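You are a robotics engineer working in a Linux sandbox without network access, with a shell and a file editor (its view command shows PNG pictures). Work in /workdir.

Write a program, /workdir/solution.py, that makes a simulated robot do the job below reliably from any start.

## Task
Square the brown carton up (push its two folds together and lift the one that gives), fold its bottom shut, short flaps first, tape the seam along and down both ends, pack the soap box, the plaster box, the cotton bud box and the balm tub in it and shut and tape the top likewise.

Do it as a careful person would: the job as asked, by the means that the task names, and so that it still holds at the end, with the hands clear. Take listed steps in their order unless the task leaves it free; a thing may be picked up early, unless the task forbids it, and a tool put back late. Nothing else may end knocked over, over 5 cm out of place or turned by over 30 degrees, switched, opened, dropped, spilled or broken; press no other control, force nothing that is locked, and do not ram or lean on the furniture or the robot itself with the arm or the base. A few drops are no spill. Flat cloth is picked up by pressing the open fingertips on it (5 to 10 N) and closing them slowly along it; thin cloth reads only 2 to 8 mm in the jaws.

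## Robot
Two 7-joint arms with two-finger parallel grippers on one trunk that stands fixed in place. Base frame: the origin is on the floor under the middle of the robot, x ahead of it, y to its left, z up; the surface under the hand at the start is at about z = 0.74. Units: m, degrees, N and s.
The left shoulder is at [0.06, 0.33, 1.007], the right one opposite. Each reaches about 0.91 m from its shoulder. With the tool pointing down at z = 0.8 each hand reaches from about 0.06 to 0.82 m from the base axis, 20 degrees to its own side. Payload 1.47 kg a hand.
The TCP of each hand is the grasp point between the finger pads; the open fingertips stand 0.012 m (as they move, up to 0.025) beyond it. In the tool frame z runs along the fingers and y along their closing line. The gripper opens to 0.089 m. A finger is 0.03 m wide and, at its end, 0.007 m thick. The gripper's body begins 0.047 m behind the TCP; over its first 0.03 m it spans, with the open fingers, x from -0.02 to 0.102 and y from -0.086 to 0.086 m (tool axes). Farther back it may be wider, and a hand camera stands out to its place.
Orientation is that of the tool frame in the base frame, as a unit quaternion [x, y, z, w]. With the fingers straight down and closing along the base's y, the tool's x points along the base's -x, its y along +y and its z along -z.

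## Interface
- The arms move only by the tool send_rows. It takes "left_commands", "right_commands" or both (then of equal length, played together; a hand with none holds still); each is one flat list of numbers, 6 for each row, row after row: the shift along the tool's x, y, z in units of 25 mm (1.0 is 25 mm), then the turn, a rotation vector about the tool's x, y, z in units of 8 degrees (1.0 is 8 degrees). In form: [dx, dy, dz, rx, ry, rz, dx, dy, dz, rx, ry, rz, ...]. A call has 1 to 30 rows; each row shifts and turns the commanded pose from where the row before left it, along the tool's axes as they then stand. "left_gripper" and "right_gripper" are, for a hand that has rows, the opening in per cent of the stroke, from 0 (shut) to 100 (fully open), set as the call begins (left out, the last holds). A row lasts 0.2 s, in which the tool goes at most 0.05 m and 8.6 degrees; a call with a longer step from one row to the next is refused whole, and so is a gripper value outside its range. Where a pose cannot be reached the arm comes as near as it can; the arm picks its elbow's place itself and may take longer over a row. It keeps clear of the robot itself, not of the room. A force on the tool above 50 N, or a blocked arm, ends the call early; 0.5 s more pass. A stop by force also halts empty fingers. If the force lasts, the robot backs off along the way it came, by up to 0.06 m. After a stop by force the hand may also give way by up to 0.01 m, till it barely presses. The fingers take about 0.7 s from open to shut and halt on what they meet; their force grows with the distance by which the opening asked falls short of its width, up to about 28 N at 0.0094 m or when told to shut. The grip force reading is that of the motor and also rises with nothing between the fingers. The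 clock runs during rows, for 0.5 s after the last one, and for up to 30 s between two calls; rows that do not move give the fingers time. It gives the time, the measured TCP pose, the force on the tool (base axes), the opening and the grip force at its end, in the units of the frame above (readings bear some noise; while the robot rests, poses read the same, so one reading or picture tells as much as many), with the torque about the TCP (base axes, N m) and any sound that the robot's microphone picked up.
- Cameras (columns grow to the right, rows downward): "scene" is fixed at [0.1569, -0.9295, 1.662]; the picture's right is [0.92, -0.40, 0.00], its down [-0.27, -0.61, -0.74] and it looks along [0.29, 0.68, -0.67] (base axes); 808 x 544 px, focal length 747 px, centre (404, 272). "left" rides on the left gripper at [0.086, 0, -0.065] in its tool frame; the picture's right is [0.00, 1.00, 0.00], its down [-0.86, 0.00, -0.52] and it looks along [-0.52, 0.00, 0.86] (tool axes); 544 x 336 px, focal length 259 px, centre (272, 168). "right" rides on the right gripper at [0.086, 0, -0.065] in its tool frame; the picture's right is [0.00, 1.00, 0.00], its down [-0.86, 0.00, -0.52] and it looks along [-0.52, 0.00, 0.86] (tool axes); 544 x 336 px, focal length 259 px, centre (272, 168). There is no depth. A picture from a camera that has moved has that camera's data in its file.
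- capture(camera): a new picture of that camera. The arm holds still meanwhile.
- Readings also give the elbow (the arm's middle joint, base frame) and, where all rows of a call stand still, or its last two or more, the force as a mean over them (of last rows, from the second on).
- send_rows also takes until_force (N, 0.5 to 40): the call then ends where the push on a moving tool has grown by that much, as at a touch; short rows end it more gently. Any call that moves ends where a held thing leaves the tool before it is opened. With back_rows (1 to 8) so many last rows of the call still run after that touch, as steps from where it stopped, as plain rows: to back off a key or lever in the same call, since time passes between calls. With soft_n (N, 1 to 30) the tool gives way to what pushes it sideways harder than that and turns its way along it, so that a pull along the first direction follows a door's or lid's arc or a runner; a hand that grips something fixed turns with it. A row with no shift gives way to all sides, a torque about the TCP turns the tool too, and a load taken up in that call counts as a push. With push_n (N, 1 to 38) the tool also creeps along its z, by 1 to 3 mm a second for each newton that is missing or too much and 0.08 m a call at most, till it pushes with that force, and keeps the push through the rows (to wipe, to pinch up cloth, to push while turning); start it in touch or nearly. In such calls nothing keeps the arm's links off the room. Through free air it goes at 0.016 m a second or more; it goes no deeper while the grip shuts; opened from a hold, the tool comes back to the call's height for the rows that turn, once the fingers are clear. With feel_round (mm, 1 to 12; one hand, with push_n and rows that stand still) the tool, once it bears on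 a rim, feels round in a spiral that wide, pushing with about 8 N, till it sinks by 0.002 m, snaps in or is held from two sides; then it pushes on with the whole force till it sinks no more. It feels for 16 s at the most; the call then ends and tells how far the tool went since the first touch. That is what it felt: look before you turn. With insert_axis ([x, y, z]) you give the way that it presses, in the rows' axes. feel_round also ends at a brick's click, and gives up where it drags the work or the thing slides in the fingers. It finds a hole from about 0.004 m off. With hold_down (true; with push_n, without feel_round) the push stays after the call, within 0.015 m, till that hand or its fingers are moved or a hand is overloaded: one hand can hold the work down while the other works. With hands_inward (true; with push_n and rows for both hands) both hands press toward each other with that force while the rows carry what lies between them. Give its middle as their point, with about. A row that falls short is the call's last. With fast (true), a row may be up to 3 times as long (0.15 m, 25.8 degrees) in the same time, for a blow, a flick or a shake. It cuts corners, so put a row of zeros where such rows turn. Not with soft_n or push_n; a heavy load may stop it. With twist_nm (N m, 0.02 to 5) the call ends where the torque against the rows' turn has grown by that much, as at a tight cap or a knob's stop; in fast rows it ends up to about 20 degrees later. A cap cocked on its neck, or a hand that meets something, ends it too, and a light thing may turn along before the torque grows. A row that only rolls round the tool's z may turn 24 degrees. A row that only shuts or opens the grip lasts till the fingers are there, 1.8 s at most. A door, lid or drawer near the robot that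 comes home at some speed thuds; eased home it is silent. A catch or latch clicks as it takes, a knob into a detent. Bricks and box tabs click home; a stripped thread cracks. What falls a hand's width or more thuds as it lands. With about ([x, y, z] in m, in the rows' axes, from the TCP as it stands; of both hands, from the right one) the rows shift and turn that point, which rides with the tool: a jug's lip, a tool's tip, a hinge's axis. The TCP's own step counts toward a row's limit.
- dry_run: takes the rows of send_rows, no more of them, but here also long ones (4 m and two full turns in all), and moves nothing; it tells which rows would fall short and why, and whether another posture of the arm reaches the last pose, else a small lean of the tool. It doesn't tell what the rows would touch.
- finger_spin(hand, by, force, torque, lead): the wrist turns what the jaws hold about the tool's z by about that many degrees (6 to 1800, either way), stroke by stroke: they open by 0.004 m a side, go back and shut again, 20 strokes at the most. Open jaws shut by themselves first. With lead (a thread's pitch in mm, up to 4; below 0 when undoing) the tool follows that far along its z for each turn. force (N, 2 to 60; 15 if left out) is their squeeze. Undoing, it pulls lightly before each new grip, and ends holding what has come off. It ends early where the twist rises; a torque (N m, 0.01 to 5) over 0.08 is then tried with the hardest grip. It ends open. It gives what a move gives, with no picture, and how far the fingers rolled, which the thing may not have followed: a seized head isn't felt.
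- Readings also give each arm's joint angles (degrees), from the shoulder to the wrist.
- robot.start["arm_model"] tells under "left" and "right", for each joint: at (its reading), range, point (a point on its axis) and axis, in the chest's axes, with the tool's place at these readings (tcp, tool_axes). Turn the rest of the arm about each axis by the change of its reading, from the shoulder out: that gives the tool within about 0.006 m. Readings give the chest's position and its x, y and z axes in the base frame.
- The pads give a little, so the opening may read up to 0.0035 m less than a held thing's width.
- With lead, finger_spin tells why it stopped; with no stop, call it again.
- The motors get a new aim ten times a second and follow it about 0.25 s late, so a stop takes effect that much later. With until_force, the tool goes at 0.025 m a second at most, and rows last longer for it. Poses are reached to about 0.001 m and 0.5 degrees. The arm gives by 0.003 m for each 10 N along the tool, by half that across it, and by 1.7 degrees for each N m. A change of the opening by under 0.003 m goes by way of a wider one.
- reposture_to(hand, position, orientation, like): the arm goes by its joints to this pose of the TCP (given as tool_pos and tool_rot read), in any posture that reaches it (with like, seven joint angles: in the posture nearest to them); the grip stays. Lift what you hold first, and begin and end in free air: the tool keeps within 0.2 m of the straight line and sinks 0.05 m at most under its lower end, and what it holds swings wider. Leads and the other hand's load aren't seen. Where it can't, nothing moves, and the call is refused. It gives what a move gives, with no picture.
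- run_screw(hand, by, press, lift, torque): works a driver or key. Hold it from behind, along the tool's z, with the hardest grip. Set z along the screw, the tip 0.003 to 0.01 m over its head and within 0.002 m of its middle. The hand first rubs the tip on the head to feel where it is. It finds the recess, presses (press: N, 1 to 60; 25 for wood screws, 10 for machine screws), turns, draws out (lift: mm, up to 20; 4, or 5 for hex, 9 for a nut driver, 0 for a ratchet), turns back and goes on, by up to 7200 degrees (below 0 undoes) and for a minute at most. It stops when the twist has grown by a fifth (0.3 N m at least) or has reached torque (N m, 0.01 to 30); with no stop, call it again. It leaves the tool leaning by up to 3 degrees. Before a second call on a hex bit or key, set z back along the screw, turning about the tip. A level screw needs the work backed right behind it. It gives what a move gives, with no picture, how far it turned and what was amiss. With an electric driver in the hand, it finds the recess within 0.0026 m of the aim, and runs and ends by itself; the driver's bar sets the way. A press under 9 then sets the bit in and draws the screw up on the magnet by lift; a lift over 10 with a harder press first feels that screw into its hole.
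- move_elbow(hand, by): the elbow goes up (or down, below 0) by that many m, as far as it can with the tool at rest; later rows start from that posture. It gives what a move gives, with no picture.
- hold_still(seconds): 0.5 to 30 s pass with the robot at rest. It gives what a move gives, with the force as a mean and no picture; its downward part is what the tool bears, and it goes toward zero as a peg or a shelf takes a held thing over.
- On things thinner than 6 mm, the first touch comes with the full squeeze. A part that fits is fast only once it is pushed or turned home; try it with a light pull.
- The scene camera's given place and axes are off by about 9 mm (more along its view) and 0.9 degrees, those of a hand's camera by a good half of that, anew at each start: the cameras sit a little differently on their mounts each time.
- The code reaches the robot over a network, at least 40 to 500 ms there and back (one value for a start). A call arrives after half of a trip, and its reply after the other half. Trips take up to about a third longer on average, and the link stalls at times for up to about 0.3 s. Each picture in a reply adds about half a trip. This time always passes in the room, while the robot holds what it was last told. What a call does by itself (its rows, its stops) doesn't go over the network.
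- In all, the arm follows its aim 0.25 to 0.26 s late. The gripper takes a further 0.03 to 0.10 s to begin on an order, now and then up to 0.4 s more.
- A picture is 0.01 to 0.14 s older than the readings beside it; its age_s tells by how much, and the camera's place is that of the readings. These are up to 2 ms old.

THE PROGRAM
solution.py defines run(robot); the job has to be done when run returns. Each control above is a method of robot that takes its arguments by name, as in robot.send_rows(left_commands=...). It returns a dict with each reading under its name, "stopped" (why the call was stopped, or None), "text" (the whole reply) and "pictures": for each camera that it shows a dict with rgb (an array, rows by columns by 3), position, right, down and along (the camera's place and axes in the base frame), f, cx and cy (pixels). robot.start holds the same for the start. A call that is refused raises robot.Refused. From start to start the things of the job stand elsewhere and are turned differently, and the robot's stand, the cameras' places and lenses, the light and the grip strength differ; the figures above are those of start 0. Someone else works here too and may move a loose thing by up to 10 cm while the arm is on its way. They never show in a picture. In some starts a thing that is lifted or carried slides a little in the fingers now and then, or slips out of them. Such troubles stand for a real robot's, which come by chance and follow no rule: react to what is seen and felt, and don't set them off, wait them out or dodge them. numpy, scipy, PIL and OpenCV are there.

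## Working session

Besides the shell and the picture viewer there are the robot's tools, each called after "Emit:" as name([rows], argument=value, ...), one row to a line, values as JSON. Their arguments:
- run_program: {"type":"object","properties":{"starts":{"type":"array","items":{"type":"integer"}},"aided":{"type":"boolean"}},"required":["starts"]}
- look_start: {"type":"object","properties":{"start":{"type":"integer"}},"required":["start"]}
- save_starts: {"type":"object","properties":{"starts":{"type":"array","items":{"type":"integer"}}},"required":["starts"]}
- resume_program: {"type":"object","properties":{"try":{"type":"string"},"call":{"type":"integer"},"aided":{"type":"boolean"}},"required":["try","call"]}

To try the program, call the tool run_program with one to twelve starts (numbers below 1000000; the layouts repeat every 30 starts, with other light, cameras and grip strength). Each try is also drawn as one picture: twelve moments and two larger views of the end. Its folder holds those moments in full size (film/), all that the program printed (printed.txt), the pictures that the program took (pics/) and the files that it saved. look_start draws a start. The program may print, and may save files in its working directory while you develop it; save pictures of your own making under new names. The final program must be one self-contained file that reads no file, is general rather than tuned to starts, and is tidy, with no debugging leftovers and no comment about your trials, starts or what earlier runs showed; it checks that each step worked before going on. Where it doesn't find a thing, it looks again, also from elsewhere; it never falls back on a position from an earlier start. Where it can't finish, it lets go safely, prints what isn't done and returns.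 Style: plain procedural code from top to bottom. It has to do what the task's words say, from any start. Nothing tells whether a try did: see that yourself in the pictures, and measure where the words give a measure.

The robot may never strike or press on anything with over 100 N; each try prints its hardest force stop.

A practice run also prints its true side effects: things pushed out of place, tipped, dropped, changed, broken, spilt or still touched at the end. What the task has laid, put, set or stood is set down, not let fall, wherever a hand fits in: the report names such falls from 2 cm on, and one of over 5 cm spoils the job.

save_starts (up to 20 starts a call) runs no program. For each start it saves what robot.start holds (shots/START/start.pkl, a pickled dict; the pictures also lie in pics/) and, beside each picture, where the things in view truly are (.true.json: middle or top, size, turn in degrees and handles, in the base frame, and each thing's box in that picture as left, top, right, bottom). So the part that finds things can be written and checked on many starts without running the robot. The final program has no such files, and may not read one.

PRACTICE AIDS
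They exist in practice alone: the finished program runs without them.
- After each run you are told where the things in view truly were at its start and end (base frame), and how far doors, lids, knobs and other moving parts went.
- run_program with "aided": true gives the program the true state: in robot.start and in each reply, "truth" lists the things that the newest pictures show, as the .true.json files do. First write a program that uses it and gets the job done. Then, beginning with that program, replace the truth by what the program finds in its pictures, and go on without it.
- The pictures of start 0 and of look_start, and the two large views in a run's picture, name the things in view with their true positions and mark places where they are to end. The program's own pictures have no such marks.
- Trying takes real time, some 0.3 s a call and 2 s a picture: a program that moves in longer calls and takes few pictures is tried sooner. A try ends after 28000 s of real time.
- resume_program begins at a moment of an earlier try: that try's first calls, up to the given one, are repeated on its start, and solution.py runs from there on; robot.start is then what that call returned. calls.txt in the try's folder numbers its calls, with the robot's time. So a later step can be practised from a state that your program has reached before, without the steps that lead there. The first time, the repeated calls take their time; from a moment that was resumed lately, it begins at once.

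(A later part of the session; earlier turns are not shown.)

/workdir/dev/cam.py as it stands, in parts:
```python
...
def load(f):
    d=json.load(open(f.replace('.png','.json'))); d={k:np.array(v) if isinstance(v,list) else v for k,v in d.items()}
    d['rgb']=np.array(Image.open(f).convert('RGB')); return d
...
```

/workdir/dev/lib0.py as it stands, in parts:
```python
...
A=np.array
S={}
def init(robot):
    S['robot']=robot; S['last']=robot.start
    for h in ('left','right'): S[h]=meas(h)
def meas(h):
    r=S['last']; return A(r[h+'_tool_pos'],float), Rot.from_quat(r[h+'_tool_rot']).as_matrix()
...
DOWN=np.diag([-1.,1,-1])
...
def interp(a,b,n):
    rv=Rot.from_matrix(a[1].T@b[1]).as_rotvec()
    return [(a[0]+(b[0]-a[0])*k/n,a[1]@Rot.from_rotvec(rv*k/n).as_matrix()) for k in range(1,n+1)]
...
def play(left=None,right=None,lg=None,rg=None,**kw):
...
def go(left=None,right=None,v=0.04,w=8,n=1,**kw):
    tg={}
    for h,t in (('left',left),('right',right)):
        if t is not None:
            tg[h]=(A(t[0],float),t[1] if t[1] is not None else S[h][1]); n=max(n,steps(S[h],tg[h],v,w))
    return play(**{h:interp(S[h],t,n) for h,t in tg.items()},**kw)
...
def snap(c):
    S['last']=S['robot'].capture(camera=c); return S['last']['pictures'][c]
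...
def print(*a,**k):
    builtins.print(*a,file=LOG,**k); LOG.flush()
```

Emit:
run_program(starts=[0], aided=true)

```text
start 0: the program crashed; ended at 55 s after 37 calls; force stops 0; side effects: none; picture: runs/005_start0/film.png
truly, at the start (base frame, m): brown carton middle [0.421, -0.005, 0.742], turned -90.0 degrees; soap box middle [0.374, 0.305, 0.761], turned -90.0 degrees; brown carton inside top [0.376, -0.005, 0.818], turned -90.0 degrees; plaster box middle [0.374, 0.215, 0.759], turned -90.0 degrees; cotton bud box middle [0.496, 0.305, 0.763], turned -90.0 degrees; balm tub middle [0.496, 0.215, 0.762], turned -90.0 degrees; brown carton left wall middle [0.421, 0.03, 0.748], turned to 2.0 degrees (shut 90.0, open 0.0); brown carton left top flap middle [0.506, 0.03, 0.748], turned to 0.0 degrees (shut 90.0, open 0.0); brown carton front top flap middle [0.51, -0.005, 0.742], turned to 0.0 degrees (shut 90.0, open 0.0); brown carton back wall middle [0.421, -0.155, 0.751], turned to 178.0 degrees (shut 90.0, open 0.0); brown carton back top flap middle [0.51, -0.155, 0.751], turned to 0.0 degrees (shut 90.0, open 0.0); brown carton left bottom flap middle [0.336, 0.03, 0.748], turned to 0.0 degrees (shut 90.0, open 0.0); brown carton front bottom flap middle [0.332, -0.005, 0.742], turned to 0.0 degrees (shut 90.0, open 0.0); brown carton right wall middle [0.421, -0.19, 0.744], turned to 2.0 degrees (shut 90.0, open 0.0); brown carton right top flap middle [0.506, -0.19, 0.744], turned to -0.0 degrees (shut 90.0, open 0.0); brown carton back bottom flap middle [0.332, -0.155, 0.751], turned to 0.0 degrees (shut 90.0, open 0.0)
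truly, at the end (base frame, m): brown carton middle [0.421, -0.005, 0.742], turned -90.0 degrees; soap box middle [0.374, 0.305, 0.761], turned -90.0 degrees; brown carton inside top [0.376, -0.005, 0.818], turned -90.0 degrees; plaster box middle [0.374, 0.215, 0.759], turned -90.0 degrees; cotton bud box middle [0.496, 0.305, 0.763], turned -90.0 degrees; balm tub middle [0.496, 0.215, 0.762], turned -90.0 degrees; brown carton front top flap middle [0.51, -0.005, 0.742], turned to 0.0 degrees (shut 90.0, open 0.0); brown carton left top flap middle [0.506, 0.03, 0.748], turned to 0.0 degrees (shut 90.0, open 0.0); brown carton back top flap middle [0.51, -0.155, 0.751], turned to 0.0 degrees (shut 90.0, open 0.0); brown carton left wall middle [0.421, 0.03, 0.748], turned to 2.0 degrees (shut 90.0, open 0.0); brown carton right top flap middle [0.506, -0.19, 0.744], turned to -0.0 degrees (shut 90.0, open 0.0); leaflet middle [0.785, -0.142, 0.873], turned -88.0 degrees; brown carton back wall middle [0.421, -0.155, 0.751], turned to 178.0 degrees (shut 90.0, open 0.0); brown carton right wall middle [0.421, -0.19, 0.744], turned to 2.0 degrees (shut 90.0, open 0.0); brown carton left bottom flap middle [0.336, 0.03, 0.748], turned to 0.0 degrees (shut 90.0, open 0.0); brown carton front bottom flap middle [0.332, -0.005, 0.742], turned to 0.0 degrees (shut 90.0, open 0.0)
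truly, parts that move: brown carton left wall turns from 90 (shut) to 0 (open) degrees: 2 at the start, 2 to 2 on the way, 2 at the end; brown carton left top flap turns from 90 (shut) to 0 (open) degrees: 0 at the start, 0 to 0 on the way, 0 at the end; brown carton front top flap turns from 90 (shut) to 0 (open) degrees: 0 at the start, 0 to 0 on the way, 0 at the end; brown carton back wall turns from 90 (shut) to 0 (open) degrees: 178 at the start, 178 to 178 on the way, 178 at the end; brown carton back top flap turns from 90 (shut) to 0 (open) degrees: 0 at the start, 0 to 0 on the way, 0 at the end; brown carton left bottom flap turns from 90 (shut) to 0 (open) degrees: 0 at the start, 0 to 0 on the way, 0 at the end; brown carton front bottom flap turns from 90 (shut) to 0 (open) degrees: 0 at the start, 0 to 0 on the way, 0 at the end; brown carton right wall turns from 90 (shut) to 0 (open) degrees: 2 at the start, 2 to 2 on the way, 2 at the end
Traceback (most recent call last):
  File "solution.py", line 95, in run
    print(robot.dry_run(right_commands=[0,0,-4,0,0,10, 0,0,0,0,0,10,0,0,0,0,0,-60])['text'])
          ~~~~~~~~~~~~~^^^^^^^^^^^^^^^^^^^^^^^^^^^^^^^^^^^^^^^^^^^^^^^^^^^^^^^^^^^^
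Refused: -60 is not a number from -50 to 50
```

```bash
cd /workdir; cut -c1-400 runs/005*/log.txt
```

```text
move t=2.50 [ 0.4492 -0.2476  0.9501] [-0.8  2.4  0.1] [0. 0. 0.] [1.2, 0.3, 0.2] [12.1, -12.5, -0.2, 133.1, -0.1, 59.4, -168.0] None
hold t=4.10 [ 0.4493 -0.2476  0.9501] [-0.7  2.4  0.1] [0. 0. 0.] [-0.6, 0.2, -0.2] [12.1, -12.5, -0.2, 133.1, 0.0, 59.4, -168.0] None
zero row t=5.60 [ 0.449  -0.2484  0.9499] [-1.   1.6 -0.1] [0. 0. 0.] [0.0, -0.8, -0.7] [12.1, -12.6, -0.2, 133.2, -0.1, 59.4, -168.1] None
zero row t=6.40 [ 0.449  -0.2483  0.9499] [-1.   1.7 -0.1] [0. 0. 0.] [0.3, -0.1, -0.9] [12.1, -12.6, -0.2, 133.2, -0.1, 59.4, -168.1] None
move t=8.00 [ 0.4515 -0.0489  0.9476] [ 1.5  1.1 -2.4] [-0.11  0.11 -0.11] [0.6, 0.5, -0.7] [22.9, 3.6, 13.1, 116.1, -1.0, 60.5, -143.5] None
zero row t=8.80 [ 0.451  -0.0488  0.9474] [ 1.   1.2 -2.6] [0. 0. 0.] [-0.4, -0.1, 0.7] [22.9, 3.5, 13.1, 116.3, -0.9, 60.3, -143.6] None
zero row t=9.50 [ 0.4511 -0.0488  0.9475] [ 1.1  1.2 -2.5] [0. 0. 0.] [-0.2, 0.8, 1.1] [22.9, 3.5, 13.1, 116.3, -0.9, 60.3, -143.6] None
slow t=11.10 [ 0.4709 -0.0492  0.9498] [ 0.9  0.8 -0.2] [0. 0. 0.] [0.0, 0.1, -0.5] [22.3, 6.4, 12.6, 112.3, -1.6, 61.4, -144.5] None
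slow t=12.50 [ 0.4908 -0.0504  0.9502] [ 0.8 -0.4  0.2] [0. 0. 0.] [0.2, 0.3, 0.3] [21.6, 9.3, 12.1, 108.6, -2.2, 62.3, -145.4] None
slow t=14.10 [ 0.5107 -0.0505  0.9494] [ 0.7 -0.5 -0.6] [0. 0. 0.] [0.1, -0.2, -0.1] [21.1, 12.6, 11.6, 104.5, -2.8, 63.2, -146.2] None
slow t=15.60 [ 0.5303 -0.0504  0.9509] [ 0.3 -0.4  0.9] [0. 0. 0.] [0.4, 0.1, 0.5] [20.7, 15.7, 11.3, 100.1, -3.4, 64.5, -146.9] None
slow t=18.00 [ 0.4504 -0.05    0.9503] [0.4 0.  0.3] [ 0.   -0.11  0.  ] [-0.4, 0.4, 0.9] [22.1, 3.0, 13.8, 116.3, -0.8, 60.7, -143.7] None
down t=19.90 [ 0.5995 -0.0205  0.797 ] [-0.5 -0.5 -3. ] [-0.11  0.    0.11] [0.3, -0.4, 0.3] [21.7, 40.9, 10.4, 87.9, -8.7, 52.1, -145.1] None
touch t=22.80 [ 0.6014 -0.0197  0.7643] [0. 0. 0.] [0. 0. 0.] [0.3, -0.1, 0.8] [21.8, 44.4, 10.2, 87.7, -9.6, 48.7, -144.6] stopped in row 11 (right hand): the force on the tool changed by as much as was asked; the commanded pose now lies on the row's line, as far along as the tool got
time_s: 22.8
left_tool_pos: [0.4587, 0.3341, 1.0394]
left_tool_rot: [0.0, 1.0, 0.0, 0.0]
left_contact_force: [0.2, -0.3, -0.1]
left_moment: [0.03, -0.01, 0.01]
left_width: 0.0889
left_gripper_force: 0.1
left_joint angles: [65.7, -29.8, -53.4, 120.0, -23.9, 79.9, -159.2]
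left_elbow: [0.0492, 0.4574, 1.2775]
right_tool_pos: [0.6014, -0.0197, 0.7643]
right_tool_rot: [-0.001, 1.0, -0.001, 0.0]
right_contact_force: [0.3, -0.1, 0.8]
right_moment: [0.0, 0.03, -0.01]
right_width: 0.0
right_gripper_force: 19.7
right_joint angles: [21.8, 44.4, 10.2, 87.7, -9.6, 48.7, -144.6]
right_elbow: [0.2798, -0.2301, 1.1807]
right joints allow a turn about the tool's z of: [350.0, -50.0]
chest position: [0.0, -0.0001, 1.0069]
chest axes: [[1.0, 0.0, 0.0], [0.0, 1.0, 0.0], [0.0, 0.0, 1.0]]
stopped in row 11 (right hand): the force on the tool changed by as much as was asked; the commanded pose now lies on the row's line, as far along as the tool got
hold t=24.30 [ 0.6013 -0.0196  0.7643] [-0.1  0.1  0. ] [0. 0. 0.] [0.1, 0.6, 1.3] [21.8, 44.4, 10.2, 87.8, -9.6, 48.7, -144.6] None
zero rows t=25.50 [ 0.6006 -0.0191  0.7643] [-0.8  0.6  0. ] [-0.11 -0.    0.11] [-0.4, -0.1, 0.2] [21.9, 44.3, 10.2, 88.0, -9.6, 48.6, -144.5] None
press t=26.50 [ 0.6007 -0.0191  0.7643] [-0.7  0.6  2. ] [-0.11 -0.    0.11] [0.2, -0.2, 1.2] [21.8, 44.4, 10.2, 87.9, -9.6, 48.6, -144.5] None
press t=27.50 [ 0.6006 -0.0191  0.7642] [-0.8  0.6  3.9] [-0.   -0.11  0.11] [-0.6, -0.3, 5.4] [21.8, 44.3, 10.3, 88.0, -9.6, 48.5, -144.5] None
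press t=28.40 [ 0.6006 -0.0191  0.7642] [-0.8  0.6  5.9] [-0.   -0.11  0.11] [-1.4, 0.1, 8.6] [21.8, 44.3, 10.3, 88.1, -9.6, 48.4, -144.5] None
press t=29.40 [ 0.6006 -0.0191  0.7642] [-0.8  0.6  7.9] [-0.   -0.11  0.11] [-3.7, -2.4, 12.8] [21.8, 44.4, 10.3, 88.0, -9.7, 48.5, -144.5] None
zero rows t=30.60 [ 0.6006 -0.0191  0.7642] [-0.8  0.6  7.9] [-0.   -0.11  0.11] [-3.5, -2.3, 13.1] [21.8, 44.4, 10.3, 88.0, -9.7, 48.5, -144.5] None
zero rows t=31.80 [ 0.6006 -0.0191  0.7642] [-0.8  0.6  7.9] [-0.   -0.11  0.11] [-2.9, -3.2, 13.2] [21.8, 44.4, 10.3, 88.0, -9.7, 48.5, -144.5] None
left moves t=33.00 [ 0.6007 -0.0191  0.7642] [-0.7  0.6  7.9] [-0.   -0.11  0.11] [-4.1, -2.7, 12.5] [21.8, 44.4, 10.3, 88.0, -9.7, 48.5, -144.5] None
up t=34.10 [ 0.5985 -0.0213  0.7877] [-2.9 -1.6  1.4] [-0.11 -0.    0.11] [0.0, -0.2, -0.3] [21.2, 41.6, 10.9, 88.6, -9.5, 50.8, -144.6] None
0.0889
touch 100 t=39.00 [ 0.5994 -0.0193  0.7523] [0. 0. 0.] [0. 0. 0.] [1.0, 0.2, 0.7] [21.5, 45.5, 10.7, 88.2, -10.5, 47.3, -143.9] stopped in row 11 (right hand): the force on the tool changed by as much as was asked; the commanded pose now lies on the row's line, as far along as the tool got
0.0623
touch 70 t=43.80 [ 0.5992 -0.0197  0.7608] [0. 0. 0.] [0. 0. 0.] [-0.7, -0.8, 0.9] [21.2, 44.6, 11.1, 88.3, -10.5, 48.1, -143.5] stopped in row 5 (right hand): the force on the tool changed by as much as was asked; the commanded pose now lies on the row's line, as far along as the tool got
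0.036
touch 40 t=48.80 [ 0.6    -0.0203  0.7646] [0. 0. 0.] [0. 0. 0.] [-0.7, -0.3, 0.3] [20.7, 44.4, 11.5, 88.1, -10.8, 48.6, -143.9] stopped in row 6 (right hand): the force on the tool changed by as much as was asked; the commanded pose now lies on the row's line, as far along as the tool got
0.0127
touch 15 t=53.70 [ 0.5993 -0.0194  0.7651] [0. 0. 0.] [0. 0. 0.] [-0.5, 0.5, 0.2] [20.5, 44.2, 11.9, 88.3, -11.1, 48.7, -143.6] stopped in row 7 (right hand): the force on the tool changed by as much as was asked; the commanded pose now lies on the row's line, as far along as the tool got
```

```bash
cd /workdir; cat >> dev/lib0.py <<'E'
def tool(z,x):
    z=A(z,float); z/=np.linalg.norm(z); x=A(x,float); x-=z*(x@z); x/=np.linalg.norm(x); return np.c_[x,np.cross(z,x),z]
def sd(d): return np.sin(np.radians(d))
def cd(d): return np.cos(np.radians(d))
def T(name):
    for t in S['last'].get('truth',[]):
        if t['name']==name: return t
def cs():
    o=[]
    for t in S['last'].get('truth',[]):
        n=t['name']
        if n=='brown carton': o.append('C%s y%s t%s'%(t['centre'],t['yaw'],t['tilt']))
        elif 'now' in t: o.append(''.join(w[0] for w in n.split()[2:]).replace('f','F',0)+':%g'%t['now'])
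    return ' '.join(sorted(o))
def pr(tag=''):
    r=S['last']; s='%s t=%.1f'%(tag,r['time_s'])
    for h in ('left','right'):
        p,R=meas(h); s+=' %s%s e%s F%s'%(h[0].upper(),p,((p-S[h][0])*1000).round().astype(int),r[h+'_contact_force'])
        a=np.degrees(Rot.from_matrix(R@S[h][1].T).magnitude())
        if a>1: s+=' ROT%.1f'%a
    print(s,'\n       ',cs(),('STOP '+r['stopped'][:90]) if r['stopped'] else '')
def hold(s): S['last']=S['robot'].hold_still(seconds=s)
E
cat > dev/e1.py <<'E'
def run(robot):
    init(robot)
    c=A(T('brown carton')['centre']); x=c[0]; yl=c[1]+0.11; yh=c[1]-0.11; yr=yh-0.15
    RL=tool([0,-sd(30),-cd(30)],[-1,0,0])
    tipL=A([x,yl+0.015,0.7455])
    go(left=(tipL-RL[:,2]*0.0243+[0,0,0.05],RL),right=([x,yr-0.02,0.82],DOWN),lg=0,rg=0)
    go(left=(tipL-RL[:,2]*0.0243,RL),right=([x,yr-0.02,0.7665],DOWN),v=0.008); pr('down')
    go(left=(S['left'][0]-[0,0.012,0],RL),v=0.003); pr('left in')
    go(right=(S['right'][0]+[0,0.03,0],DOWN),v=0.002,until_force=5); pr('right in')
    go(right=(S['right'][0]+[0,0.002,0],DOWN),n=2); pr('preload')
    p0=S['right'][0].copy(); th0=2
    for th1 in (6,12,20,30,45,60,75,90,100):
        path=[(p0+0.15*A([0,cd(2)-cd(t),sd(t)-sd(2)]),DOWN) for t in np.linspace(th0,th1,6)[1:]]
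        play(right=path); pr('th%d'%th1); th0=th1
    snap('scene')
    hold(2); pr('hold')
    for k in range(8):
        go(right=(S['right'][0]+[0,-0.012,0],DOWN),n=3); pr('back')
    hold(3); pr('hold'); hold(10); pr('hold')
    snap('scene')
E
cat dev/lib0.py dev/e1.py > solution.py
```

```text
(no output)
```

Emit:
run_program(starts=[5], aided=true)

```text
start 5: the program crashed; ended at 24 s after 14 calls; force stops 1, the hardest at 53 N; side effects: none; picture: runs/006_start5/film.png
truly, at the start (base frame, m): brown carton middle [0.571, -0.005, 0.742], turned -90.0 degrees; soap box middle [0.524, 0.305, 0.761], turned -90.0 degrees; brown carton inside top [0.526, -0.005, 0.818], turned -90.0 degrees; plaster box middle [0.524, 0.215, 0.759], turned -90.0 degrees; cotton bud box middle [0.646, 0.305, 0.763], turned -90.0 degrees; balm tub middle [0.646, 0.215, 0.762], turned -90.0 degrees; brown carton back bottom flap middle [0.482, -0.155, 0.751], turned to 0.0 degrees (shut 90.0, open 0.0); brown carton right bottom flap middle [0.486, -0.19, 0.744], turned to -0.0 degrees (shut 90.0, open 0.0); brown carton front bottom flap middle [0.482, -0.005, 0.742], turned to 0.0 degrees (shut 90.0, open 0.0); brown carton left bottom flap middle [0.486, 0.03, 0.748], turned to 0.0 degrees (shut 90.0, open 0.0); brown carton back wall middle [0.571, -0.155, 0.751], turned to 178.0 degrees (shut 90.0, open 0.0); brown carton right wall middle [0.571, -0.19, 0.744], turned to 2.0 degrees (shut 90.0, open 0.0); goods board middle [0.586, 0.26, 0.744], turned -90.0 degrees; brown carton left wall middle [0.571, 0.03, 0.748], turned to 2.0 degrees (shut 90.0, open 0.0); brown carton back top flap middle [0.66, -0.155, 0.751], turned to 0.0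 degrees (shut 90.0, open 0.0); brown carton right top flap middle [0.656, -0.19, 0.744], turned to -0.0 degrees (shut 90.0, open 0.0)
truly, at the end (base frame, m): brown carton middle [0.579, 0.045, 0.742], turned -90.0 degrees; soap box middle [0.524, 0.305, 0.761], turned -90.0 degrees; brown carton inside top [0.534, 0.044, 0.818], turned -90.0 degrees; plaster box middle [0.524, 0.215, 0.759], turned -90.0 degrees; cotton bud box middle [0.646, 0.305, 0.763], turned -90.0 degrees; balm tub middle [0.646, 0.215, 0.762], turned -90.0 degrees; brown carton left wall middle [0.578, 0.08, 0.748], turned to 2.0 degrees (shut 90.0, open 0.0); brown carton left top flap middle [0.663, 0.08, 0.748], turned to 0.1 degrees (shut 90.0, open 0.0); brown carton left bottom flap middle [0.493, 0.079, 0.748], turned to 0.1 degrees (shut 90.0, open 0.0); goods board middle [0.586, 0.26, 0.744], turned -90.0 degrees; brown carton front top flap middle [0.668, 0.045, 0.742], turned to 0.0 degrees (shut 90.0, open 0.0); brown carton front bottom flap middle [0.49, 0.044, 0.742], turned to 0.0 degrees (shut 90.0, open 0.0); brown carton right wall middle [0.58, -0.141, 0.744], turned to 2.0 degrees (shut 90.0, open 0.0); brown carton back wall middle [0.58, -0.105, 0.751], turned to 178.0 degrees (shut 90.0, open 0.0); brown carton right top flap middle [0.665, -0.14, 0.744], turned to 0.0 degrees (shut 90.0, open 0.0); brown carton right bottom flap middle [0.495, -0.141, 0.744], turned to 0.0 degrees (shut 90.0, open 0.0)
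truly, parts that move: brown carton back bottom flap turns from 90 (shut) to 0 (open) degrees: 0 at the start, 0 to 0 on the way, 0 at the end; brown carton right bottom flap turns from 90 (shut) to 0 (open) degrees: -0 at the start, -0 to -0 on the way, 0 at the end; brown carton front bottom flap turns from 90 (shut) to 0 (open) degrees: 0 at the start, 0 to 0 on the way, 0 at the end; brown carton left bottom flap turns from 90 (shut) to 0 (open) degrees: 0 at the start, 0 to 0.1 on the way, 0.1 at the end; brown carton back wall turns from 90 (shut) to 0 (open) degrees: 178 at the start, 177.9 to 178 on the way, 178 at the end; brown carton right wall turns from 90 (shut) to 0 (open) degrees: 2 at the start, 2 to 2.1 on the way, 2 at the end; brown carton left wall turns from 90 (shut) to 0 (open) degrees: 2 at the start, 2 to 2.1 on the way, 2 at the end; brown carton back top flap turns from 90 (shut) to 0 (open) degrees: 0 at the start, 0 to 0 on the way, 0 at the end
Traceback (most recent call last):
  File "solution.py", line 101, in run
    play(right=path); pr('th%d'%th1); th0=th1
    ~~~~^^^^^^^^^^^^
  File "solution.py", line 40, in play
    S['last']=S['robot'].send_rows(**a)
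              ~~~~~~~~~~~~~~~~~~~~^^^^^
Refused: row 1 steps farther than a row can; nothing moved
```

```bash
cd /workdir; cut -c1-300 runs/006*/log.txt
```

```text
down t=4.9 L[0.5709 0.1324 0.7664] e[0 0 0] F[-0.3, 0.0, 0.7] R[ 0.5706 -0.2841  0.7671] e[0 1 1] F[-0.3, -0.7, -1.7] 
        C[0.571, -0.005, 0.742] y-90.0 t0 bbf:0 btf:0 bw:178 lbf:0 ltf:0 lw:2 rbf:-0 rtf:-0 rw:2 
left in t=6.5 L[0.5707 0.1211 0.7665] e[0 1 0] F[0.4, -0.3, 0.2] R[ 0.5704 -0.2844  0.7672] e[-1  1  1] F[-0.5, 1.2, 0.7] 
        C[0.571, -0.005, 0.742] y-90.0 t0 bw:178 fbf:0 ftf:0 lbf:0 ltf:0 lw:2 rbf:-0 rtf:-0 rw:2 
right in t=9.2 L[0.5712 0.1237 0.7671] e[0 4 1] F[-0.1, 1.8, -0.4] R[ 0.5716 -0.2722  0.7672] e[0 0 0] F[-0.6, -0.4, -0.5] 
        C[0.571, 0.001, 0.742] y-90.0 t0 bbf:0 btf:0 bw:178 lbf:0 ltf:0 lw:2 rbf:-0 rtf:-0 rw:2 STOP stopped in row 10 (right hand): the force on the tool changed by as much as was asked; the
preload t=10.4 L[0.5712 0.1238 0.767 ] e[0 4 0] F[-0.1, 1.3, 0.9] R[ 0.5714 -0.2722  0.7669] e[ 0 -2  0] F[0.1, -2.6, 1.0] 
        C[0.571, 0.001, 0.742] y-90.0 t0 bbf:0 btf:0 bw:178 lbf:0 ltf:0 lw:2 rbf:-0 rtf:-0 rw:2 
th6 t=12.2 L[0.5713 0.1241 0.7671] e[0 4 1] F[0.6, 2.2, 0.1] R[ 0.5702 -0.2712  0.7784] e[-1 -2  1] F[-0.1, -3.2, -0.6] 
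        C[0.571, 0.001, 0.745] y-90.0 t2 bbf:0 btf:0 bw:178 lbf:0 ltf:0 lw:2 rbf:-0 rtf:-0 rw:2 
th12 t=13.9 L[0.5715 0.1234 0.768 ] e[1 3 1] F[-0.3, 1.3, 2.3] R[ 0.5711 -0.2691  0.7931] e[ 0 -2  0] F[0.9, -2.0, 0.8] 
        C[0.571, 0.002, 0.749] y-90.0 t4 bw:178 fbf:0 ftf:0 lbf:0 ltf:0 lw:2 rbf:-0 rtf:-0 rw:2 
th20 t=15.7 L[0.5715 0.1251 0.768 ] e[1 5 1] F[-0.5, 3.9, 3.0] R[ 0.5705 -0.2651  0.8137] e[-1 -4  0] F[0.4, -5.4, -0.2] 
        C[0.571, 0.004, 0.756] y-90.0 t7 bw:178 fbf:0 ftf:0 lbf:0 ltf:0 lw:2.1 rbf:-0 rtf:-0 rw:2 
th30 t=17.4 L[0.5723 0.1279 0.7679] e[1 8 1] F[-1.1, 6.9, 4.6] R[ 0.5711 -0.2574  0.8377] e[ 0 -7  1] F[0.0, -9.7, 1.1] 
        C[0.572, 0.009, 0.763] y-90.0 t11 bw:177.9 fbf:0 ftf:0 lbf:0 ltf:0 lw:2.1 rbf:-0 rtf:-0 rw:2.1 
th45 t=19.2 L[0.5748 0.1296 0.7716] e[4 9 5] F[-1.0, 9.8, 9.6] R[ 0.5734 -0.2381  0.8713] e[  2 -12   3] F[0.2, -16.9, 4.3] ROT1.0 
        C[0.574, 0.021, 0.773] y-90.0 t16 bw:177.9 fbf:0 ftf:0 lbf:0 ltf:0 lw:2.1 rbf:-0 rtf:-0 rw:2.1 
th60 t=21.0 L[0.5772 0.1352 0.7742] e[ 6 15  8] F[-2.3, 18.7, 15.5] ROT1.3 R[ 0.5769 -0.2165  0.8996] e[  5 -21   8] F[0.7, -27.8, 10.6] ROT1.9 
        C[0.576, 0.035, 0.781] y-90.0 t21 bw:178 fbf:0 ftf:0 lbf:0 ltf:0 lw:2.1 rbf:-0 rtf:-0 rw:2 
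th75 t=22.7 L[0.5808 0.1443 0.7776] e[10 24 11] F[-1.6, 31.1, 23.9] ROT1.9 R[ 0.5792 -0.1934  0.9192] e[  8 -34  12] F[0.1, -44.6, 18.8] ROT3.0 
        C[0.578, 0.052, 0.787] y-90.0 t24 bw:178 fbf:0 ftf:0 lbf:0 ltf:0 lw:2.1 rbf:-0 rtf:-0 rw:2 
th90 t=23.8 L[0.5805 0.1441 0.7763] e[10 24 10] F[0.2, -0.6, 0.4] ROT2.0 R[ 0.5811 -0.1917  0.9197] e[0 0 0] F[-0.7, -0.5, 0.0] 
        C[0.579, 0.045, 0.743] y-90.0 t0 bw:178 fbf:0 ftf:0 lbf:0.1 ltf:0.1 lw:2 rbf:0 rtf:0 rw:2 STOP stopped in row 2 (right hand): the force on the tool passed its limit at 53 N (the reading
```

```bash
cd /workdir; cat > dev/e1.py <<'E'
def run(robot):
    init(robot)
    c=A(T('brown carton')['centre']); x=c[0]; yl=c[1]+0.11; yh=c[1]-0.11; yr=yh-0.15
    RL=tool([0,-sd(10),-cd(10)],[-1,0,0]); RR=tool([0,sd(10),-cd(10)],[-1,0,0])
    tipL=A([x,yl+0.015,0.7425]); tipR=A([x,yr-0.015,0.7425])
    go(left=(tipL-RL[:,2]*0.0243+[0,0,0.04],RL),right=(tipR-RR[:,2]*0.0243+[0,0,0.04],RR),lg=0,rg=0)
    go(left=(tipL-RL[:,2]*0.0243,RL),right=(tipR-RR[:,2]*0.0243,RR),v=0.005); pr('down')
    for k in range(16):
        go(left=(S['left'][0]-[0,0.002,0],RL),right=(S['right'][0]+[0,0.002,0],RR),n=3); pr('in')
        if S['last']['right_contact_force'][1]<-38 or S['last']['stopped']: break
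    snap('scene'); snap('left'); snap('right')
    for k in range(8):
        go(right=(S['right'][0]+[0,0.0002*k,0.003],RR),n=3); pr('up')
    snap('scene')
E
cat dev/lib0.py dev/e1.py > solution.py
```

```text
(no output)
```

Emit:
run_program(starts=[5], aided=true)

```text
start 5: the program ran to its end; ended at 42 s after 30 calls; force stops 0; side effects: carton is still touched; carton left is still touched; carton back is still touched; picture: runs/007_start5/film.png
truly, at the start (base frame, m): brown carton middle [0.571, -0.005, 0.742], turned -90.0 degrees; soap box middle [0.524, 0.305, 0.761], turned -90.0 degrees; brown carton inside top [0.526, -0.005, 0.818], turned -90.0 degrees; plaster box middle [0.524, 0.215, 0.759], turned -90.0 degrees; cotton bud box middle [0.646, 0.305, 0.763], turned -90.0 degrees; balm tub middle [0.646, 0.215, 0.762], turned -90.0 degrees; brown carton back bottom flap middle [0.482, -0.155, 0.751], turned to 0.0 degrees (shut 90.0, open 0.0); brown carton right bottom flap middle [0.486, -0.19, 0.744], turned to -0.0 degrees (shut 90.0, open 0.0); brown carton front bottom flap middle [0.482, -0.005, 0.742], turned to 0.0 degrees (shut 90.0, open 0.0); brown carton left bottom flap middle [0.486, 0.03, 0.748], turned to 0.0 degrees (shut 90.0, open 0.0); brown carton back wall middle [0.571, -0.155, 0.751], turned to 178.0 degrees (shut 90.0, open 0.0); brown carton right wall middle [0.571, -0.19, 0.744], turned to 2.0 degrees (shut 90.0, open 0.0); goods board middle [0.586, 0.26, 0.744], turned -90.0 degrees; brown carton left wall middle [0.571, 0.03, 0.748], turned to 2.0 degrees (shut 90.0, open 0.0); brown carton back top flap middle [0.66, -0.155, 0.751], turned to 0.0 degrees (shut 90.0, open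 0.0); brown carton right top flap middle [0.656, -0.19, 0.744], turned to -0.0 degrees (shut 90.0, open 0.0)
truly, at the end (base frame, m): brown carton middle [0.577, 0.0, 0.742], turned -90.0 degrees; soap box middle [0.524, 0.305, 0.761], turned -90.0 degrees; brown carton inside top [0.532, 0.0, 0.818], turned -90.0 degrees; plaster box middle [0.524, 0.215, 0.759], turned -90.0 degrees; cotton bud box middle [0.646, 0.305, 0.763], turned -90.0 degrees; balm tub middle [0.646, 0.215, 0.762], turned -90.0 degrees; brown carton left wall middle [0.577, 0.037, 0.762], turned to 13.0 degrees (shut 90.0, open 0.0); brown carton right wall middle [0.576, -0.184, 0.759], turned to 13.0 degrees (shut 90.0, open 0.0); brown carton left bottom flap middle [0.492, 0.038, 0.762], turned to -0.0 degrees (shut 90.0, open 0.0); brown carton left top flap middle [0.662, 0.037, 0.762], turned to -0.0 degrees (shut 90.0, open 0.0); brown carton back wall middle [0.576, -0.146, 0.779], turned to 167.0 degrees (shut 90.0, open 0.0); brown carton right bottom flap middle [0.491, -0.183, 0.759], turned to -0.0 degrees (shut 90.0, open 0.0); goods board middle [0.586, 0.26, 0.744], turned -90.0 degrees; brown carton front bottom flap middle [0.488, 0.0, 0.742], turned to 0.0 degrees (shut 90.0, open 0.0); brown carton front top flap middle [0.666, 0.0, 0.742], turned to 0.0 degrees (shut 90.0, open 0.0); brown carton back bottom flap middle [0.488, -0.146, 0.779], turned to -0.0 degrees (shut 90.0, open 0.0)
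truly, parts that move: brown carton back bottom flap turns from 90 (shut) to 0 (open) degrees: 0 at the start, 0 to 0 on the way, -0 at the end; brown carton right bottom flap turns from 90 (shut) to 0 (open) degrees: -0 at the start, -0 to -0 on the way, -0 at the end; brown carton front bottom flap turns from 90 (shut) to 0 (open) degrees: 0 at the start, 0 to 0 on the way, 0 at the end; brown carton left bottom flap turns from 90 (shut) to 0 (open) degrees: 0 at the start, 0 to 0 on the way, -0 at the end; brown carton back wall turns from 90 (shut) to 0 (open) degrees: 178 at the start, 167 to 178 on the way, 167 at the end; brown carton right wall turns from 90 (shut) to 0 (open) degrees: 2 at the start, 2 to 13 on the way, 13 at the end; brown carton left wall turns from 90 (shut) to 0 (open) degrees: 2 at the start, 2 to 13 on the way, 13 at the end; brown carton back top flap turns from 90 (shut) to 0 (open) degrees: 0 at the start, 0 to 0 on the way, 0 at the end
```

```bash
cd /workdir; cut -c1-300 runs/007*/log.txt | sed 's/bbf.*bw/bw/; s/fbf.*lw/lw/; s/lbf.*lw/lw/' | paste - - | tr -s ' \t' ' '
```

```text
down t=7.3 L[0.5707 0.1252 0.7674] e[0 1 1] F[-0.1, 0.1, -0.7] R[ 0.57 -0.2839 0.7665] e[-1 0 0] F[-0.4, 0.2, -0.4] C[0.571, -0.005, 0.742] y-90.0 t0 bw:178 lw:2 rbf:-0 rtf:-0 rw:2 
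in t=8.7 L[0.5707 0.1229 0.7663] e[0 1 0] F[0.3, -0.5, 0.2] R[ 0.5712 -0.2826 0.7664] e[0 0 0] F[-0.4, 0.5, 0.0] C[0.571, -0.005, 0.742] y-90.0 t0 bw:178 lw:2 rbf:-0 rtf:-0 rw:2 
in t=10.1 L[0.571 0.1203 0.766 ] e[0 0 0] F[-0.4, -0.4, 0.1] R[ 0.5713 -0.2802 0.7663] e[0 0 0] F[0.4, 0.0, 0.3] C[0.571, -0.005, 0.742] y-90.0 t0 bw:178 lw:2 rbf:-0 rtf:-0 rw:2 
in t=11.4 L[0.5702 0.1182 0.7663] e[-1 0 0] F[1.0, 0.8, -0.1] R[ 0.571 -0.2783 0.7664] e[0 0 0] F[-0.5, 0.1, -0.7] C[0.571, -0.003, 0.742] y-90.0 t0 bw:178 lw:2 rbf:-0 rtf:-0 rw:2 
in t=12.8 L[0.5713 0.1174 0.7674] e[0 1 1] F[-0.5, 2.3, -0.8] R[ 0.5713 -0.2775 0.7661] e[ 0 -1 0] F[0.0, -2.2, -0.2] C[0.571, -0.002, 0.742] y-90.0 t0 bw:178 lw:2 rbf:-0 rtf:-0 rw:2 
in t=14.2 L[0.5722 0.1174 0.7673] e[1 3 1] F[1.2, 4.1, 2.2] R[ 0.5709 -0.2774 0.766 ] e[ 0 -3 0] F[0.1, -4.6, 0.3] C[0.572, -0.002, 0.742] y-90.0 t0 bw:178 lw:2 rbf:-0 rtf:-0 rw:2 
in t=15.5 L[0.5724 0.1173 0.7673] e[1 5 1] F[-1.3, 6.3, 1.7] R[ 0.5718 -0.2771 0.7661] e[ 1 -5 0] F[-0.2, -7.9, -0.6] C[0.572, -0.002, 0.742] y-90.0 t0 bw:178 lw:2 rbf:-0 rtf:-0 rw:2 
in t=16.9 L[0.5725 0.1171 0.7672] e[2 7 1] F[-0.9, 7.9, 1.3] R[ 0.5715 -0.277 0.7661] e[ 1 -7 0] F[-0.8, -8.4, 1.3] C[0.572, -0.002, 0.742] y-90.0 t0 bw:178 lw:2 rbf:-0 rtf:-0 rw:2 
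in t=18.3 L[0.5724 0.117 0.7672] e[1 9 1] F[0.3, 10.6, 0.2] ROT1.1 R[ 0.5721 -0.2769 0.7661] e[ 1 -9 0] F[0.6, -10.3, 0.3] C[0.572, -0.002, 0.742] y-90.0 t0 bw:178 lw:2 rbf:-0 rtf:-0 rw:2 
in t=19.6 L[0.573 0.1166 0.767 ] e[ 2 10 1] F[-0.3, 13.2, 1.2] ROT1.1 R[ 0.5729 -0.2765 0.7666] e[ 2 -10 0] F[0.3, -14.5, 0.0] ROT1.0 C[0.573, -0.002, 0.742] y-90.0 t0 bw:178 lw:2 rbf:-0 rtf:-0 rw:2 
in t=21.0 L[0.5745 0.1164 0.7669] e[ 4 12 0] F[0.2, 16.0, 2.2] ROT1.2 R[ 0.5724 -0.2766 0.7662] e[ 1 -12 0] F[-0.2, -16.5, 0.5] ROT1.2 C[0.574, -0.002, 0.742] y-90.0 t0 bw:178 lw:2 rbf:-0 rtf:-0 rw:2 
in t=22.4 L[0.5746 0.1162 0.7668] e[ 4 14 0] F[-0.8, 17.7, 2.0] ROT1.3 R[ 0.5723 -0.2767 0.7671] e[ 1 -14 1] F[0.2, -18.0, 0.3] ROT1.3 C[0.574, -0.002, 0.742] y-90.0 t0 bw:178 lw:2 rbf:-0 rtf:-0 rw:2 
in t=23.7 L[0.5746 0.116 0.7668] e[ 4 16 0] F[-0.2, 20.3, 1.2] ROT1.6 R[ 0.5734 -0.2764 0.7664] e[ 2 -16 0] F[0.6, -21.7, 1.1] ROT1.5 C[0.574, -0.001, 0.742] y-90.0 t0 bw:178 lw:2 rbf:-0 rtf:-0 rw:2 
in t=25.1 L[0.5749 0.1157 0.7671] e[ 4 17 1] F[-1.3, 22.5, 2.5] ROT1.8 R[ 0.5733 -0.276 0.7667] e[ 2 -18 0] F[-0.1, -23.5, 0.2] ROT1.8 C[0.575, -0.001, 0.742] y-90.0 t0 bw:178 lw:2 rbf:-0 rtf:-0 rw:2 
in t=26.4 L[0.5749 0.1158 0.7671] e[ 4 20 1] F[-0.6, 25.1, 2.3] ROT2.0 R[ 0.5736 -0.2759 0.7665] e[ 3 -20 0] F[0.3, -27.9, 1.3] ROT1.9 C[0.575, -0.001, 0.742] y-90.0 t0 bw:178 lw:2 rbf:-0 rtf:-0 rw:2 
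in t=27.8 L[0.5757 0.116 0.7669] e[ 5 22 0] F[-1.7, 27.6, 4.0] ROT2.1 R[ 0.5735 -0.2755 0.7668] e[ 3 -21 0] F[0.7, -28.3, -0.2] ROT2.1 C[0.575, -0.001, 0.742] y-90.0 t0 bw:178 lw:2 rbf:-0 rtf:-0 rw:2 
in t=29.2 L[0.577 0.1159 0.767 ] e[ 6 24 1] F[1.4, 29.3, 3.1] ROT2.3 R[ 0.5736 -0.2755 0.767 ] e[ 3 -23 1] F[-0.3, -31.0, -0.8] ROT2.2 C[0.576, -0.001, 0.742] y-91.0 t0 bw:178 lw:2 rbf:-0 rtf:-0 rw:2 
up t=31.7 L[0.577 0.116 0.767] e[ 6 24 1] F[0.5, 30.6, 3.6] ROT2.4 R[ 0.5736 -0.275 0.7693] e[ 3 -23 0] F[0.1, -30.3, -0.1] ROT2.3 C[0.576, 0.0, 0.742] y-91.0 t0 bw:178 lw:2.1 rbf:-0 rw:2 
up t=33.0 L[0.577 0.116 0.767] e[ 6 24 1] F[0.2, 30.2, 1.6] ROT2.4 R[ 0.5734 -0.2749 0.7731] e[ 2 -23 1] F[-0.1, -29.9, 0.9] ROT2.4 C[0.576, 0.0, 0.744] y-91.0 t1 bw:177.9 lw:2.1 rbf:-0 rw:2.1 
up t=34.4 L[0.577 0.1161 0.767 ] e[ 6 24 1] F[0.3, 30.3, 4.2] ROT2.4 R[ 0.5739 -0.2749 0.7763] e[ 3 -23 1] F[0.3, -31.4, 1.0] ROT2.4 C[0.576, 0.0, 0.745] y-90.0 t1 bw:177.9 lw:2.1 rbf:-0 rw:2.1 
up t=35.8 L[0.5769 0.1163 0.767 ] e[ 6 24 1] F[-0.1, 31.4, 3.0] ROT2.4 R[ 0.5741 -0.2742 0.7795] e[ 3 -23 1] F[0.5, -31.0, 1.4] ROT2.4 C[0.576, 0.0, 0.745] y-90.0 t2 bw:177.9 lw:2.1 rbf:-0 rw:2.1 
up t=37.1 L[0.5772 0.1165 0.7669] e[ 6 24 0] F[-0.9, 31.1, 3.3] ROT2.4 R[ 0.5744 -0.274 0.7818] e[ 3 -24 0] F[0.1, -30.9, 1.5] ROT2.5 C[0.577, 0.0, 0.746] y-90.0 t2 bw:177.9 lw:2.1 rbf:-0 rw:2.1 
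up t=38.5 L[0.5772 0.1166 0.7668] e[ 6 24 0] F[-1.6, 31.6, 4.4] ROT2.5 R[ 0.5747 -0.2738 0.7866] e[ 4 -25 2] F[0.7, -32.8, 1.8] ROT2.5 C[0.577, 0.0, 0.748] y-90.0 t3 bw:177.9 lw:2.1 rbf:-0 rw:2.1 
up t=39.9 L[0.5774 0.1166 0.7668] e[ 6 24 0] F[-2.4, 32.1, 3.3] ROT2.5 R[ 0.5752 -0.2734 0.7899] e[ 4 -25 2] F[0.2, -31.9, 1.9] ROT2.4 C[0.577, 0.0, 0.749] y-90.0 t4 bw:177.9 lw:2.1 rbf:-0 rw:2.1 
up t=41.2 L[0.5775 0.1168 0.767 ] e[ 7 25 1] F[-0.4, 31.5, 3.2] ROT2.4 R[ 0.5755 -0.2709 0.7947] e[ 5 -24 4] F[-0.2, -32.3, 4.7] ROT2.4 C[0.577, 0.0, 0.742] y-90.0 t0 bw:167.1 lw:12.9 rbf:-0 rw:12.9 
```

```bash
cd /workdir; cat > dev/proxy.py <<'E'

# ---- practice-only wrapper: records replies, replays them when resuming ----
import pickle as _pk, builtins as _bi, traceback as _tb
class _Proxy:
    def __init__(s,robot,src,n):
        s.r=robot; s.Refused=robot.Refused; s.n=n; s.i=0; s.f=open('rec.pkl','wb'); s.old=[]
        if src:
            with open(src,'rb') as f:
                try:
                    while True: s.old.append(_pk.load(f))
                except EOFError: pass
            s.start=s.old.pop(0)
        else: s.start=robot.start
        _pk.dump(s.start,s.f); s.warned=0
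    def __getattr__(s,name):
        def call(**kw):
            s.i+=1; globals()['CALL']=s.i
            if s.i<=s.n:
                nm,k,rep=s.old[s.i-1]
                same=nm==name and k.keys()==kw.keys() and all((np.shape(k[a])==np.shape(kw[a]) and np.allclose(k[a],kw[a],atol=0.04)) if not isinstance(k[a],str) else k[a]==kw[a] for a in k)
                if not same and s.warned<3: s.warned+=1; _bi.print('REPLAY MISMATCH at call',s.i,nm,name)
                kw=k; name_=nm
            else:
                name_=name
                try: rep=getattr(s.r,name)(**kw)
                except s.Refused as e: rep=('refused',str(e))
            _pk.dump((name_,kw,rep),s.f); s.f.flush()
            if isinstance(rep,tuple): raise s.Refused(rep[1])
            return rep
        return call
_run=run
def run(robot):
    try: _run(_Proxy(robot,_SRC,_N))
    except Exception: _bi.print(_tb.format_exc()[-900:])
E
cat > dev/mk.sh <<'E'
#!/bin/bash
# mk.sh "files" [try N]
cd /workdir
{ cat $1; if [ -n "$2" ]; then echo "_SRC='$(ls -d /workdir/runs/$2*)/rec.pkl'; _N=$3"; else echo "_SRC=None; _N=0"; fi; cat dev/proxy.py; } > solution.py
E
chmod +x dev/mk.sh
python3 - <<'E'
s=open('/workdir/dev/lib0.py').read()
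s=s[:s.index('def cs():')]+'''CALL=0
def cs():
    o=[]; w=None
    for t in S['last'].get('truth',[]):
        n=t['name']
        if n=='brown carton': o.append('C%s y%g t%s'%(str(t['centre']).replace(' ',''),t['yaw'],t['tilt']))
        elif n=='red tape gun': o.append('G%s y%g t%s'%(str(t['centre']).replace(' ',''),t['yaw'],t['tilt']))
        elif 'wall' in n: w=180-t['now'] if 'back' in n else t['now']
        elif 'now' in t and abs(t['now'])>0.5: o.append(''.join(x[0] for x in n.split()[2:4])+':%.0f'%t['now'])
    return ' '.join(sorted(o))+(' W%.1f'%w if w is not None else '')
def f3(p,k=1): return ','.join('%.0f'%(x*k) for x in p)
def pr(tag='',hands='lr'):
    r=S['last']; s='#%d %s t=%.0f'%(CALL,tag,r['time_s'])
    for h in ('left','right'):
        if h[0] not in hands: continue
        p,R=meas(h); s+=' %s[%s] e[%s] F[%s]'%(h[0].upper(),f3(p,1000),f3(p-S[h][0],1000),f3(r[h+'_contact_force']))
        a=np.degrees(Rot.from_matrix(R@S[h][1].T).magnitude())
        if a>2.5: s+=' ROT%.1f'%a
    print(s,cs(),('STOP '+r['stopped'][:90]) if r['stopped'] else '')
def hold(s): S['last']=S['robot'].hold_still(seconds=s)
'''
open('/workdir/dev/lib0.py','w').write(s)
E
cat > dev/e1.py <<'E'
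def run(robot):
    init(robot)
    c=A(T('brown carton')['centre']); x=c[0]; yl=c[1]+0.11; yh=c[1]-0.11; yr=yh-0.15
    RL=tool([0,-sd(20),-cd(20)],[-1,0,0]); RR=tool([0,sd(20),-cd(20)],[-1,0,0])
    RL=tool([0,-sd(10),-cd(10)],[-1,0,0])
    tipL=A([x,yl+0.015,0.7422]); tipR=A([x,yr-0.015,0.7435])
    go(left=(tipL-RL[:,2]*0.0243+[0,0,0.04],RL),right=(tipR-RR[:,2]*0.0243+[0,0,0.04],RR),lg=0,rg=0)
    go(left=(tipL-RL[:,2]*0.0243,RL),right=(tipR-RR[:,2]*0.0243,RR),v=0.005); pr('down')
    go(left=(S['left'][0]-[0,0.015,0],RL),right=(S['right'][0]+[0,0.015,0],RR),n=6); pr('in')
    def ang(): return float(cs().split('W')[1])
    for k in range(16):
        go(left=(S['left'][0]-[0,0.003,0],RL),right=(S['right'][0]+[0,0.003,0],RR),n=2); pr('in')
        if S['last']['right_contact_force'][1]<-33 or S['last']['stopped'] or ang()>5: break
    for k in range(12):
        if ang()>5: break
        go(right=(S['right'][0]+[0,0.0003,0.003],RR),n=2); pr('up')
    snap('scene')
    # follow the arc
    def fold(t): return A([x,yh-0.15*cd(t),0.743+0.15*sd(t)])
    th0=ang(); off=meas('right')[0]-fold(th0); print(off)
    pL=meas('left')[0]
    play(left=interp(S['left'],(pL-[0,0.008,0],RL),6),right=interp(S['right'],(fold(th0+5)+off+[0,0.008,0],RR),6)); pr('ease'); th0+=5
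    tipL=pL+RL[:,2]*0.0243
    for th1 in (30,45,60,75,90,100):
        ts=np.linspace(th0,th1,6)[1:]
        path=[(fold(t)+off+[0,0.008,0],RR) for t in ts]
        lp=[]
        for t in ts:
            a=max(10,t-60); R=tool([0,-sd(a),-cd(a)],[-1,0,0]); lp.append((tipL+[0,-0.008,0.007*(sd(a)-sd(10))]-R[:,2]*0.0243,R))
        play(left=lp,right=path); pr('th%d'%th1); th0=th1
    snap('scene')
    hold(2); pr('hold')
    for k in range(8):
        go(right=(S['right'][0]+[0,-0.012,0],RR),n=3); pr('back')
    hold(3); pr('hold'); hold(10); pr('hold')
    snap('scene')
E
dev/mk.sh "dev/lib0.py dev/e1.py"
```

```text
(no output)
```

Emit:
run_program(starts=[5], aided=true)

```text
start 5: the program ran to its end; ended at 23 s after 15 calls; force stops 0; side effects: carton is still touched; carton right is still touched; carton back is still touched; carton left is still touched; picture: runs/008_start5/film.png
truly, at the start (base frame, m): brown carton middle [0.571, -0.005, 0.742], turned -90.0 degrees; soap box middle [0.524, 0.305, 0.761], turned -90.0 degrees; brown carton inside top [0.526, -0.005, 0.818], turned -90.0 degrees; plaster box middle [0.524, 0.215, 0.759], turned -90.0 degrees; cotton bud box middle [0.646, 0.305, 0.763], turned -90.0 degrees; balm tub middle [0.646, 0.215, 0.762], turned -90.0 degrees; brown carton back bottom flap middle [0.482, -0.155, 0.751], turned to 0.0 degrees (shut 90.0, open 0.0); brown carton right bottom flap middle [0.486, -0.19, 0.744], turned to -0.0 degrees (shut 90.0, open 0.0); brown carton front bottom flap middle [0.482, -0.005, 0.742], turned to 0.0 degrees (shut 90.0, open 0.0); brown carton left bottom flap middle [0.486, 0.03, 0.748], turned to 0.0 degrees (shut 90.0, open 0.0); brown carton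 back wall middle [0.571, -0.155, 0.751], turned to 178.0 degrees (shut 90.0, open 0.0); brown carton right wall middle [0.571, -0.19, 0.744], turned to 2.0 degrees (shut 90.0, open 0.0); goods board middle [0.586, 0.26, 0.744], turned -90.0 degrees; brown carton left wall middle [0.571, 0.03, 0.748], turned to 2.0 degrees (shut 90.0, open 0.0); brown carton back top flap middle [0.66, -0.155, 0.751], turned to 0.0 degrees (shut 90.0, open 0.0); brown carton right top flap middle [0.656, -0.19, 0.744], turned to -0.0 degrees (shut 90.0, open 0.0)
truly, at the end (base frame, m): brown carton middle [0.576, -0.004, 0.742], turned -90.0 degrees; soap box middle [0.524, 0.305, 0.761], turned -90.0 degrees; brown carton inside top [0.532, -0.004, 0.818], turned -90.0 degrees; plaster box middle [0.524, 0.215, 0.759], turned -90.0 degrees; cotton bud box middle [0.646, 0.305, 0.763], turned -90.0 degrees; balm tub middle [0.646, 0.215, 0.762], turned -90.0 degrees; brown carton left wall middle [0.576, 0.031, 0.753], turned to 5.3 degrees (shut 90.0, open 0.0); brown carton right wall middle [0.576, -0.189, 0.749], turned to 5.3 degrees (shut 90.0, open 0.0); brown carton left top flap middle [0.661, 0.031, 0.753], turned to 0.0 degrees (shut 90.0, open 0.0); brown carton left bottom flap middle [0.491, 0.031, 0.753], turned to 0.0 degrees (shut 90.0, open 0.0); brown carton back wall middle [0.576, -0.153, 0.76], turned to 174.7 degrees (shut 90.0, open 0.0); brown carton right bottom flap middle [0.491, -0.189, 0.749], turned to -0.0 degrees (shut 90.0, open 0.0); brown carton front top flap middle [0.665, -0.004, 0.742], turned to 0.0 degrees (shut 90.0, open 0.0); brown carton front bottom flap middle [0.488, -0.004, 0.742], turned to 0.0 degrees (shut 90.0, open 0.0);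 goods board middle [0.586, 0.26, 0.744], turned -90.0 degrees; brown carton back bottom flap middle [0.487, -0.153, 0.76], turned to 0.0 degrees (shut 90.0, open 0.0)
truly, parts that move: brown carton back bottom flap turns from 90 (shut) to 0 (open) degrees: 0 at the start, 0 to 0 on the way, 0 at the end; brown carton right bottom flap turns from 90 (shut) to 0 (open) degrees: -0 at the start, -0 to -0 on the way, -0 at the end; brown carton front bottom flap turns from 90 (shut) to 0 (open) degrees: 0 at the start, 0 to 0 on the way, 0 at the end; brown carton left bottom flap turns from 90 (shut) to 0 (open) degrees: 0 at the start, 0 to 0 on the way, 0 at the end; brown carton back wall turns from 90 (shut) to 0 (open) degrees: 178 at the start, 174.7 to 178 on the way, 174.7 at the end; brown carton right wall turns from 90 (shut) to 0 (open) degrees: 2 at the start, 2 to 5.3 on the way, 5.3 at the end; brown carton left wall turns from 90 (shut) to 0 (open) degrees: 2 at the start, 2 to 5.3 on the way, 5.3 at the end; brown carton back top flap turns from 90 (shut) to 0 (open) degrees: 0 at the start, 0 to 0 on the way, 0 at the end
Traceback (most recent call last):
  File "solution.py", line 162, in run
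    try: _run(_Proxy(robot,_SRC,_N))
         ~~~~^^^^^^^^^^^^^^^^^^^^^^^
  File "solution.py", line 112, in run
    th0=ang(); off=meas('right')[0]-fold(th0); print(off)
                   ~~~~^^^^^^^^^
  File "solution.py", line 10, in meas
    r=S['last']; return A(r[h+'_tool_pos'],float), Rot.from_quat(r[h+'_tool_rot']).as_matrix()
                          ~^^^^^^^^^^^^^^^
KeyError: 'right_tool_pos'
```

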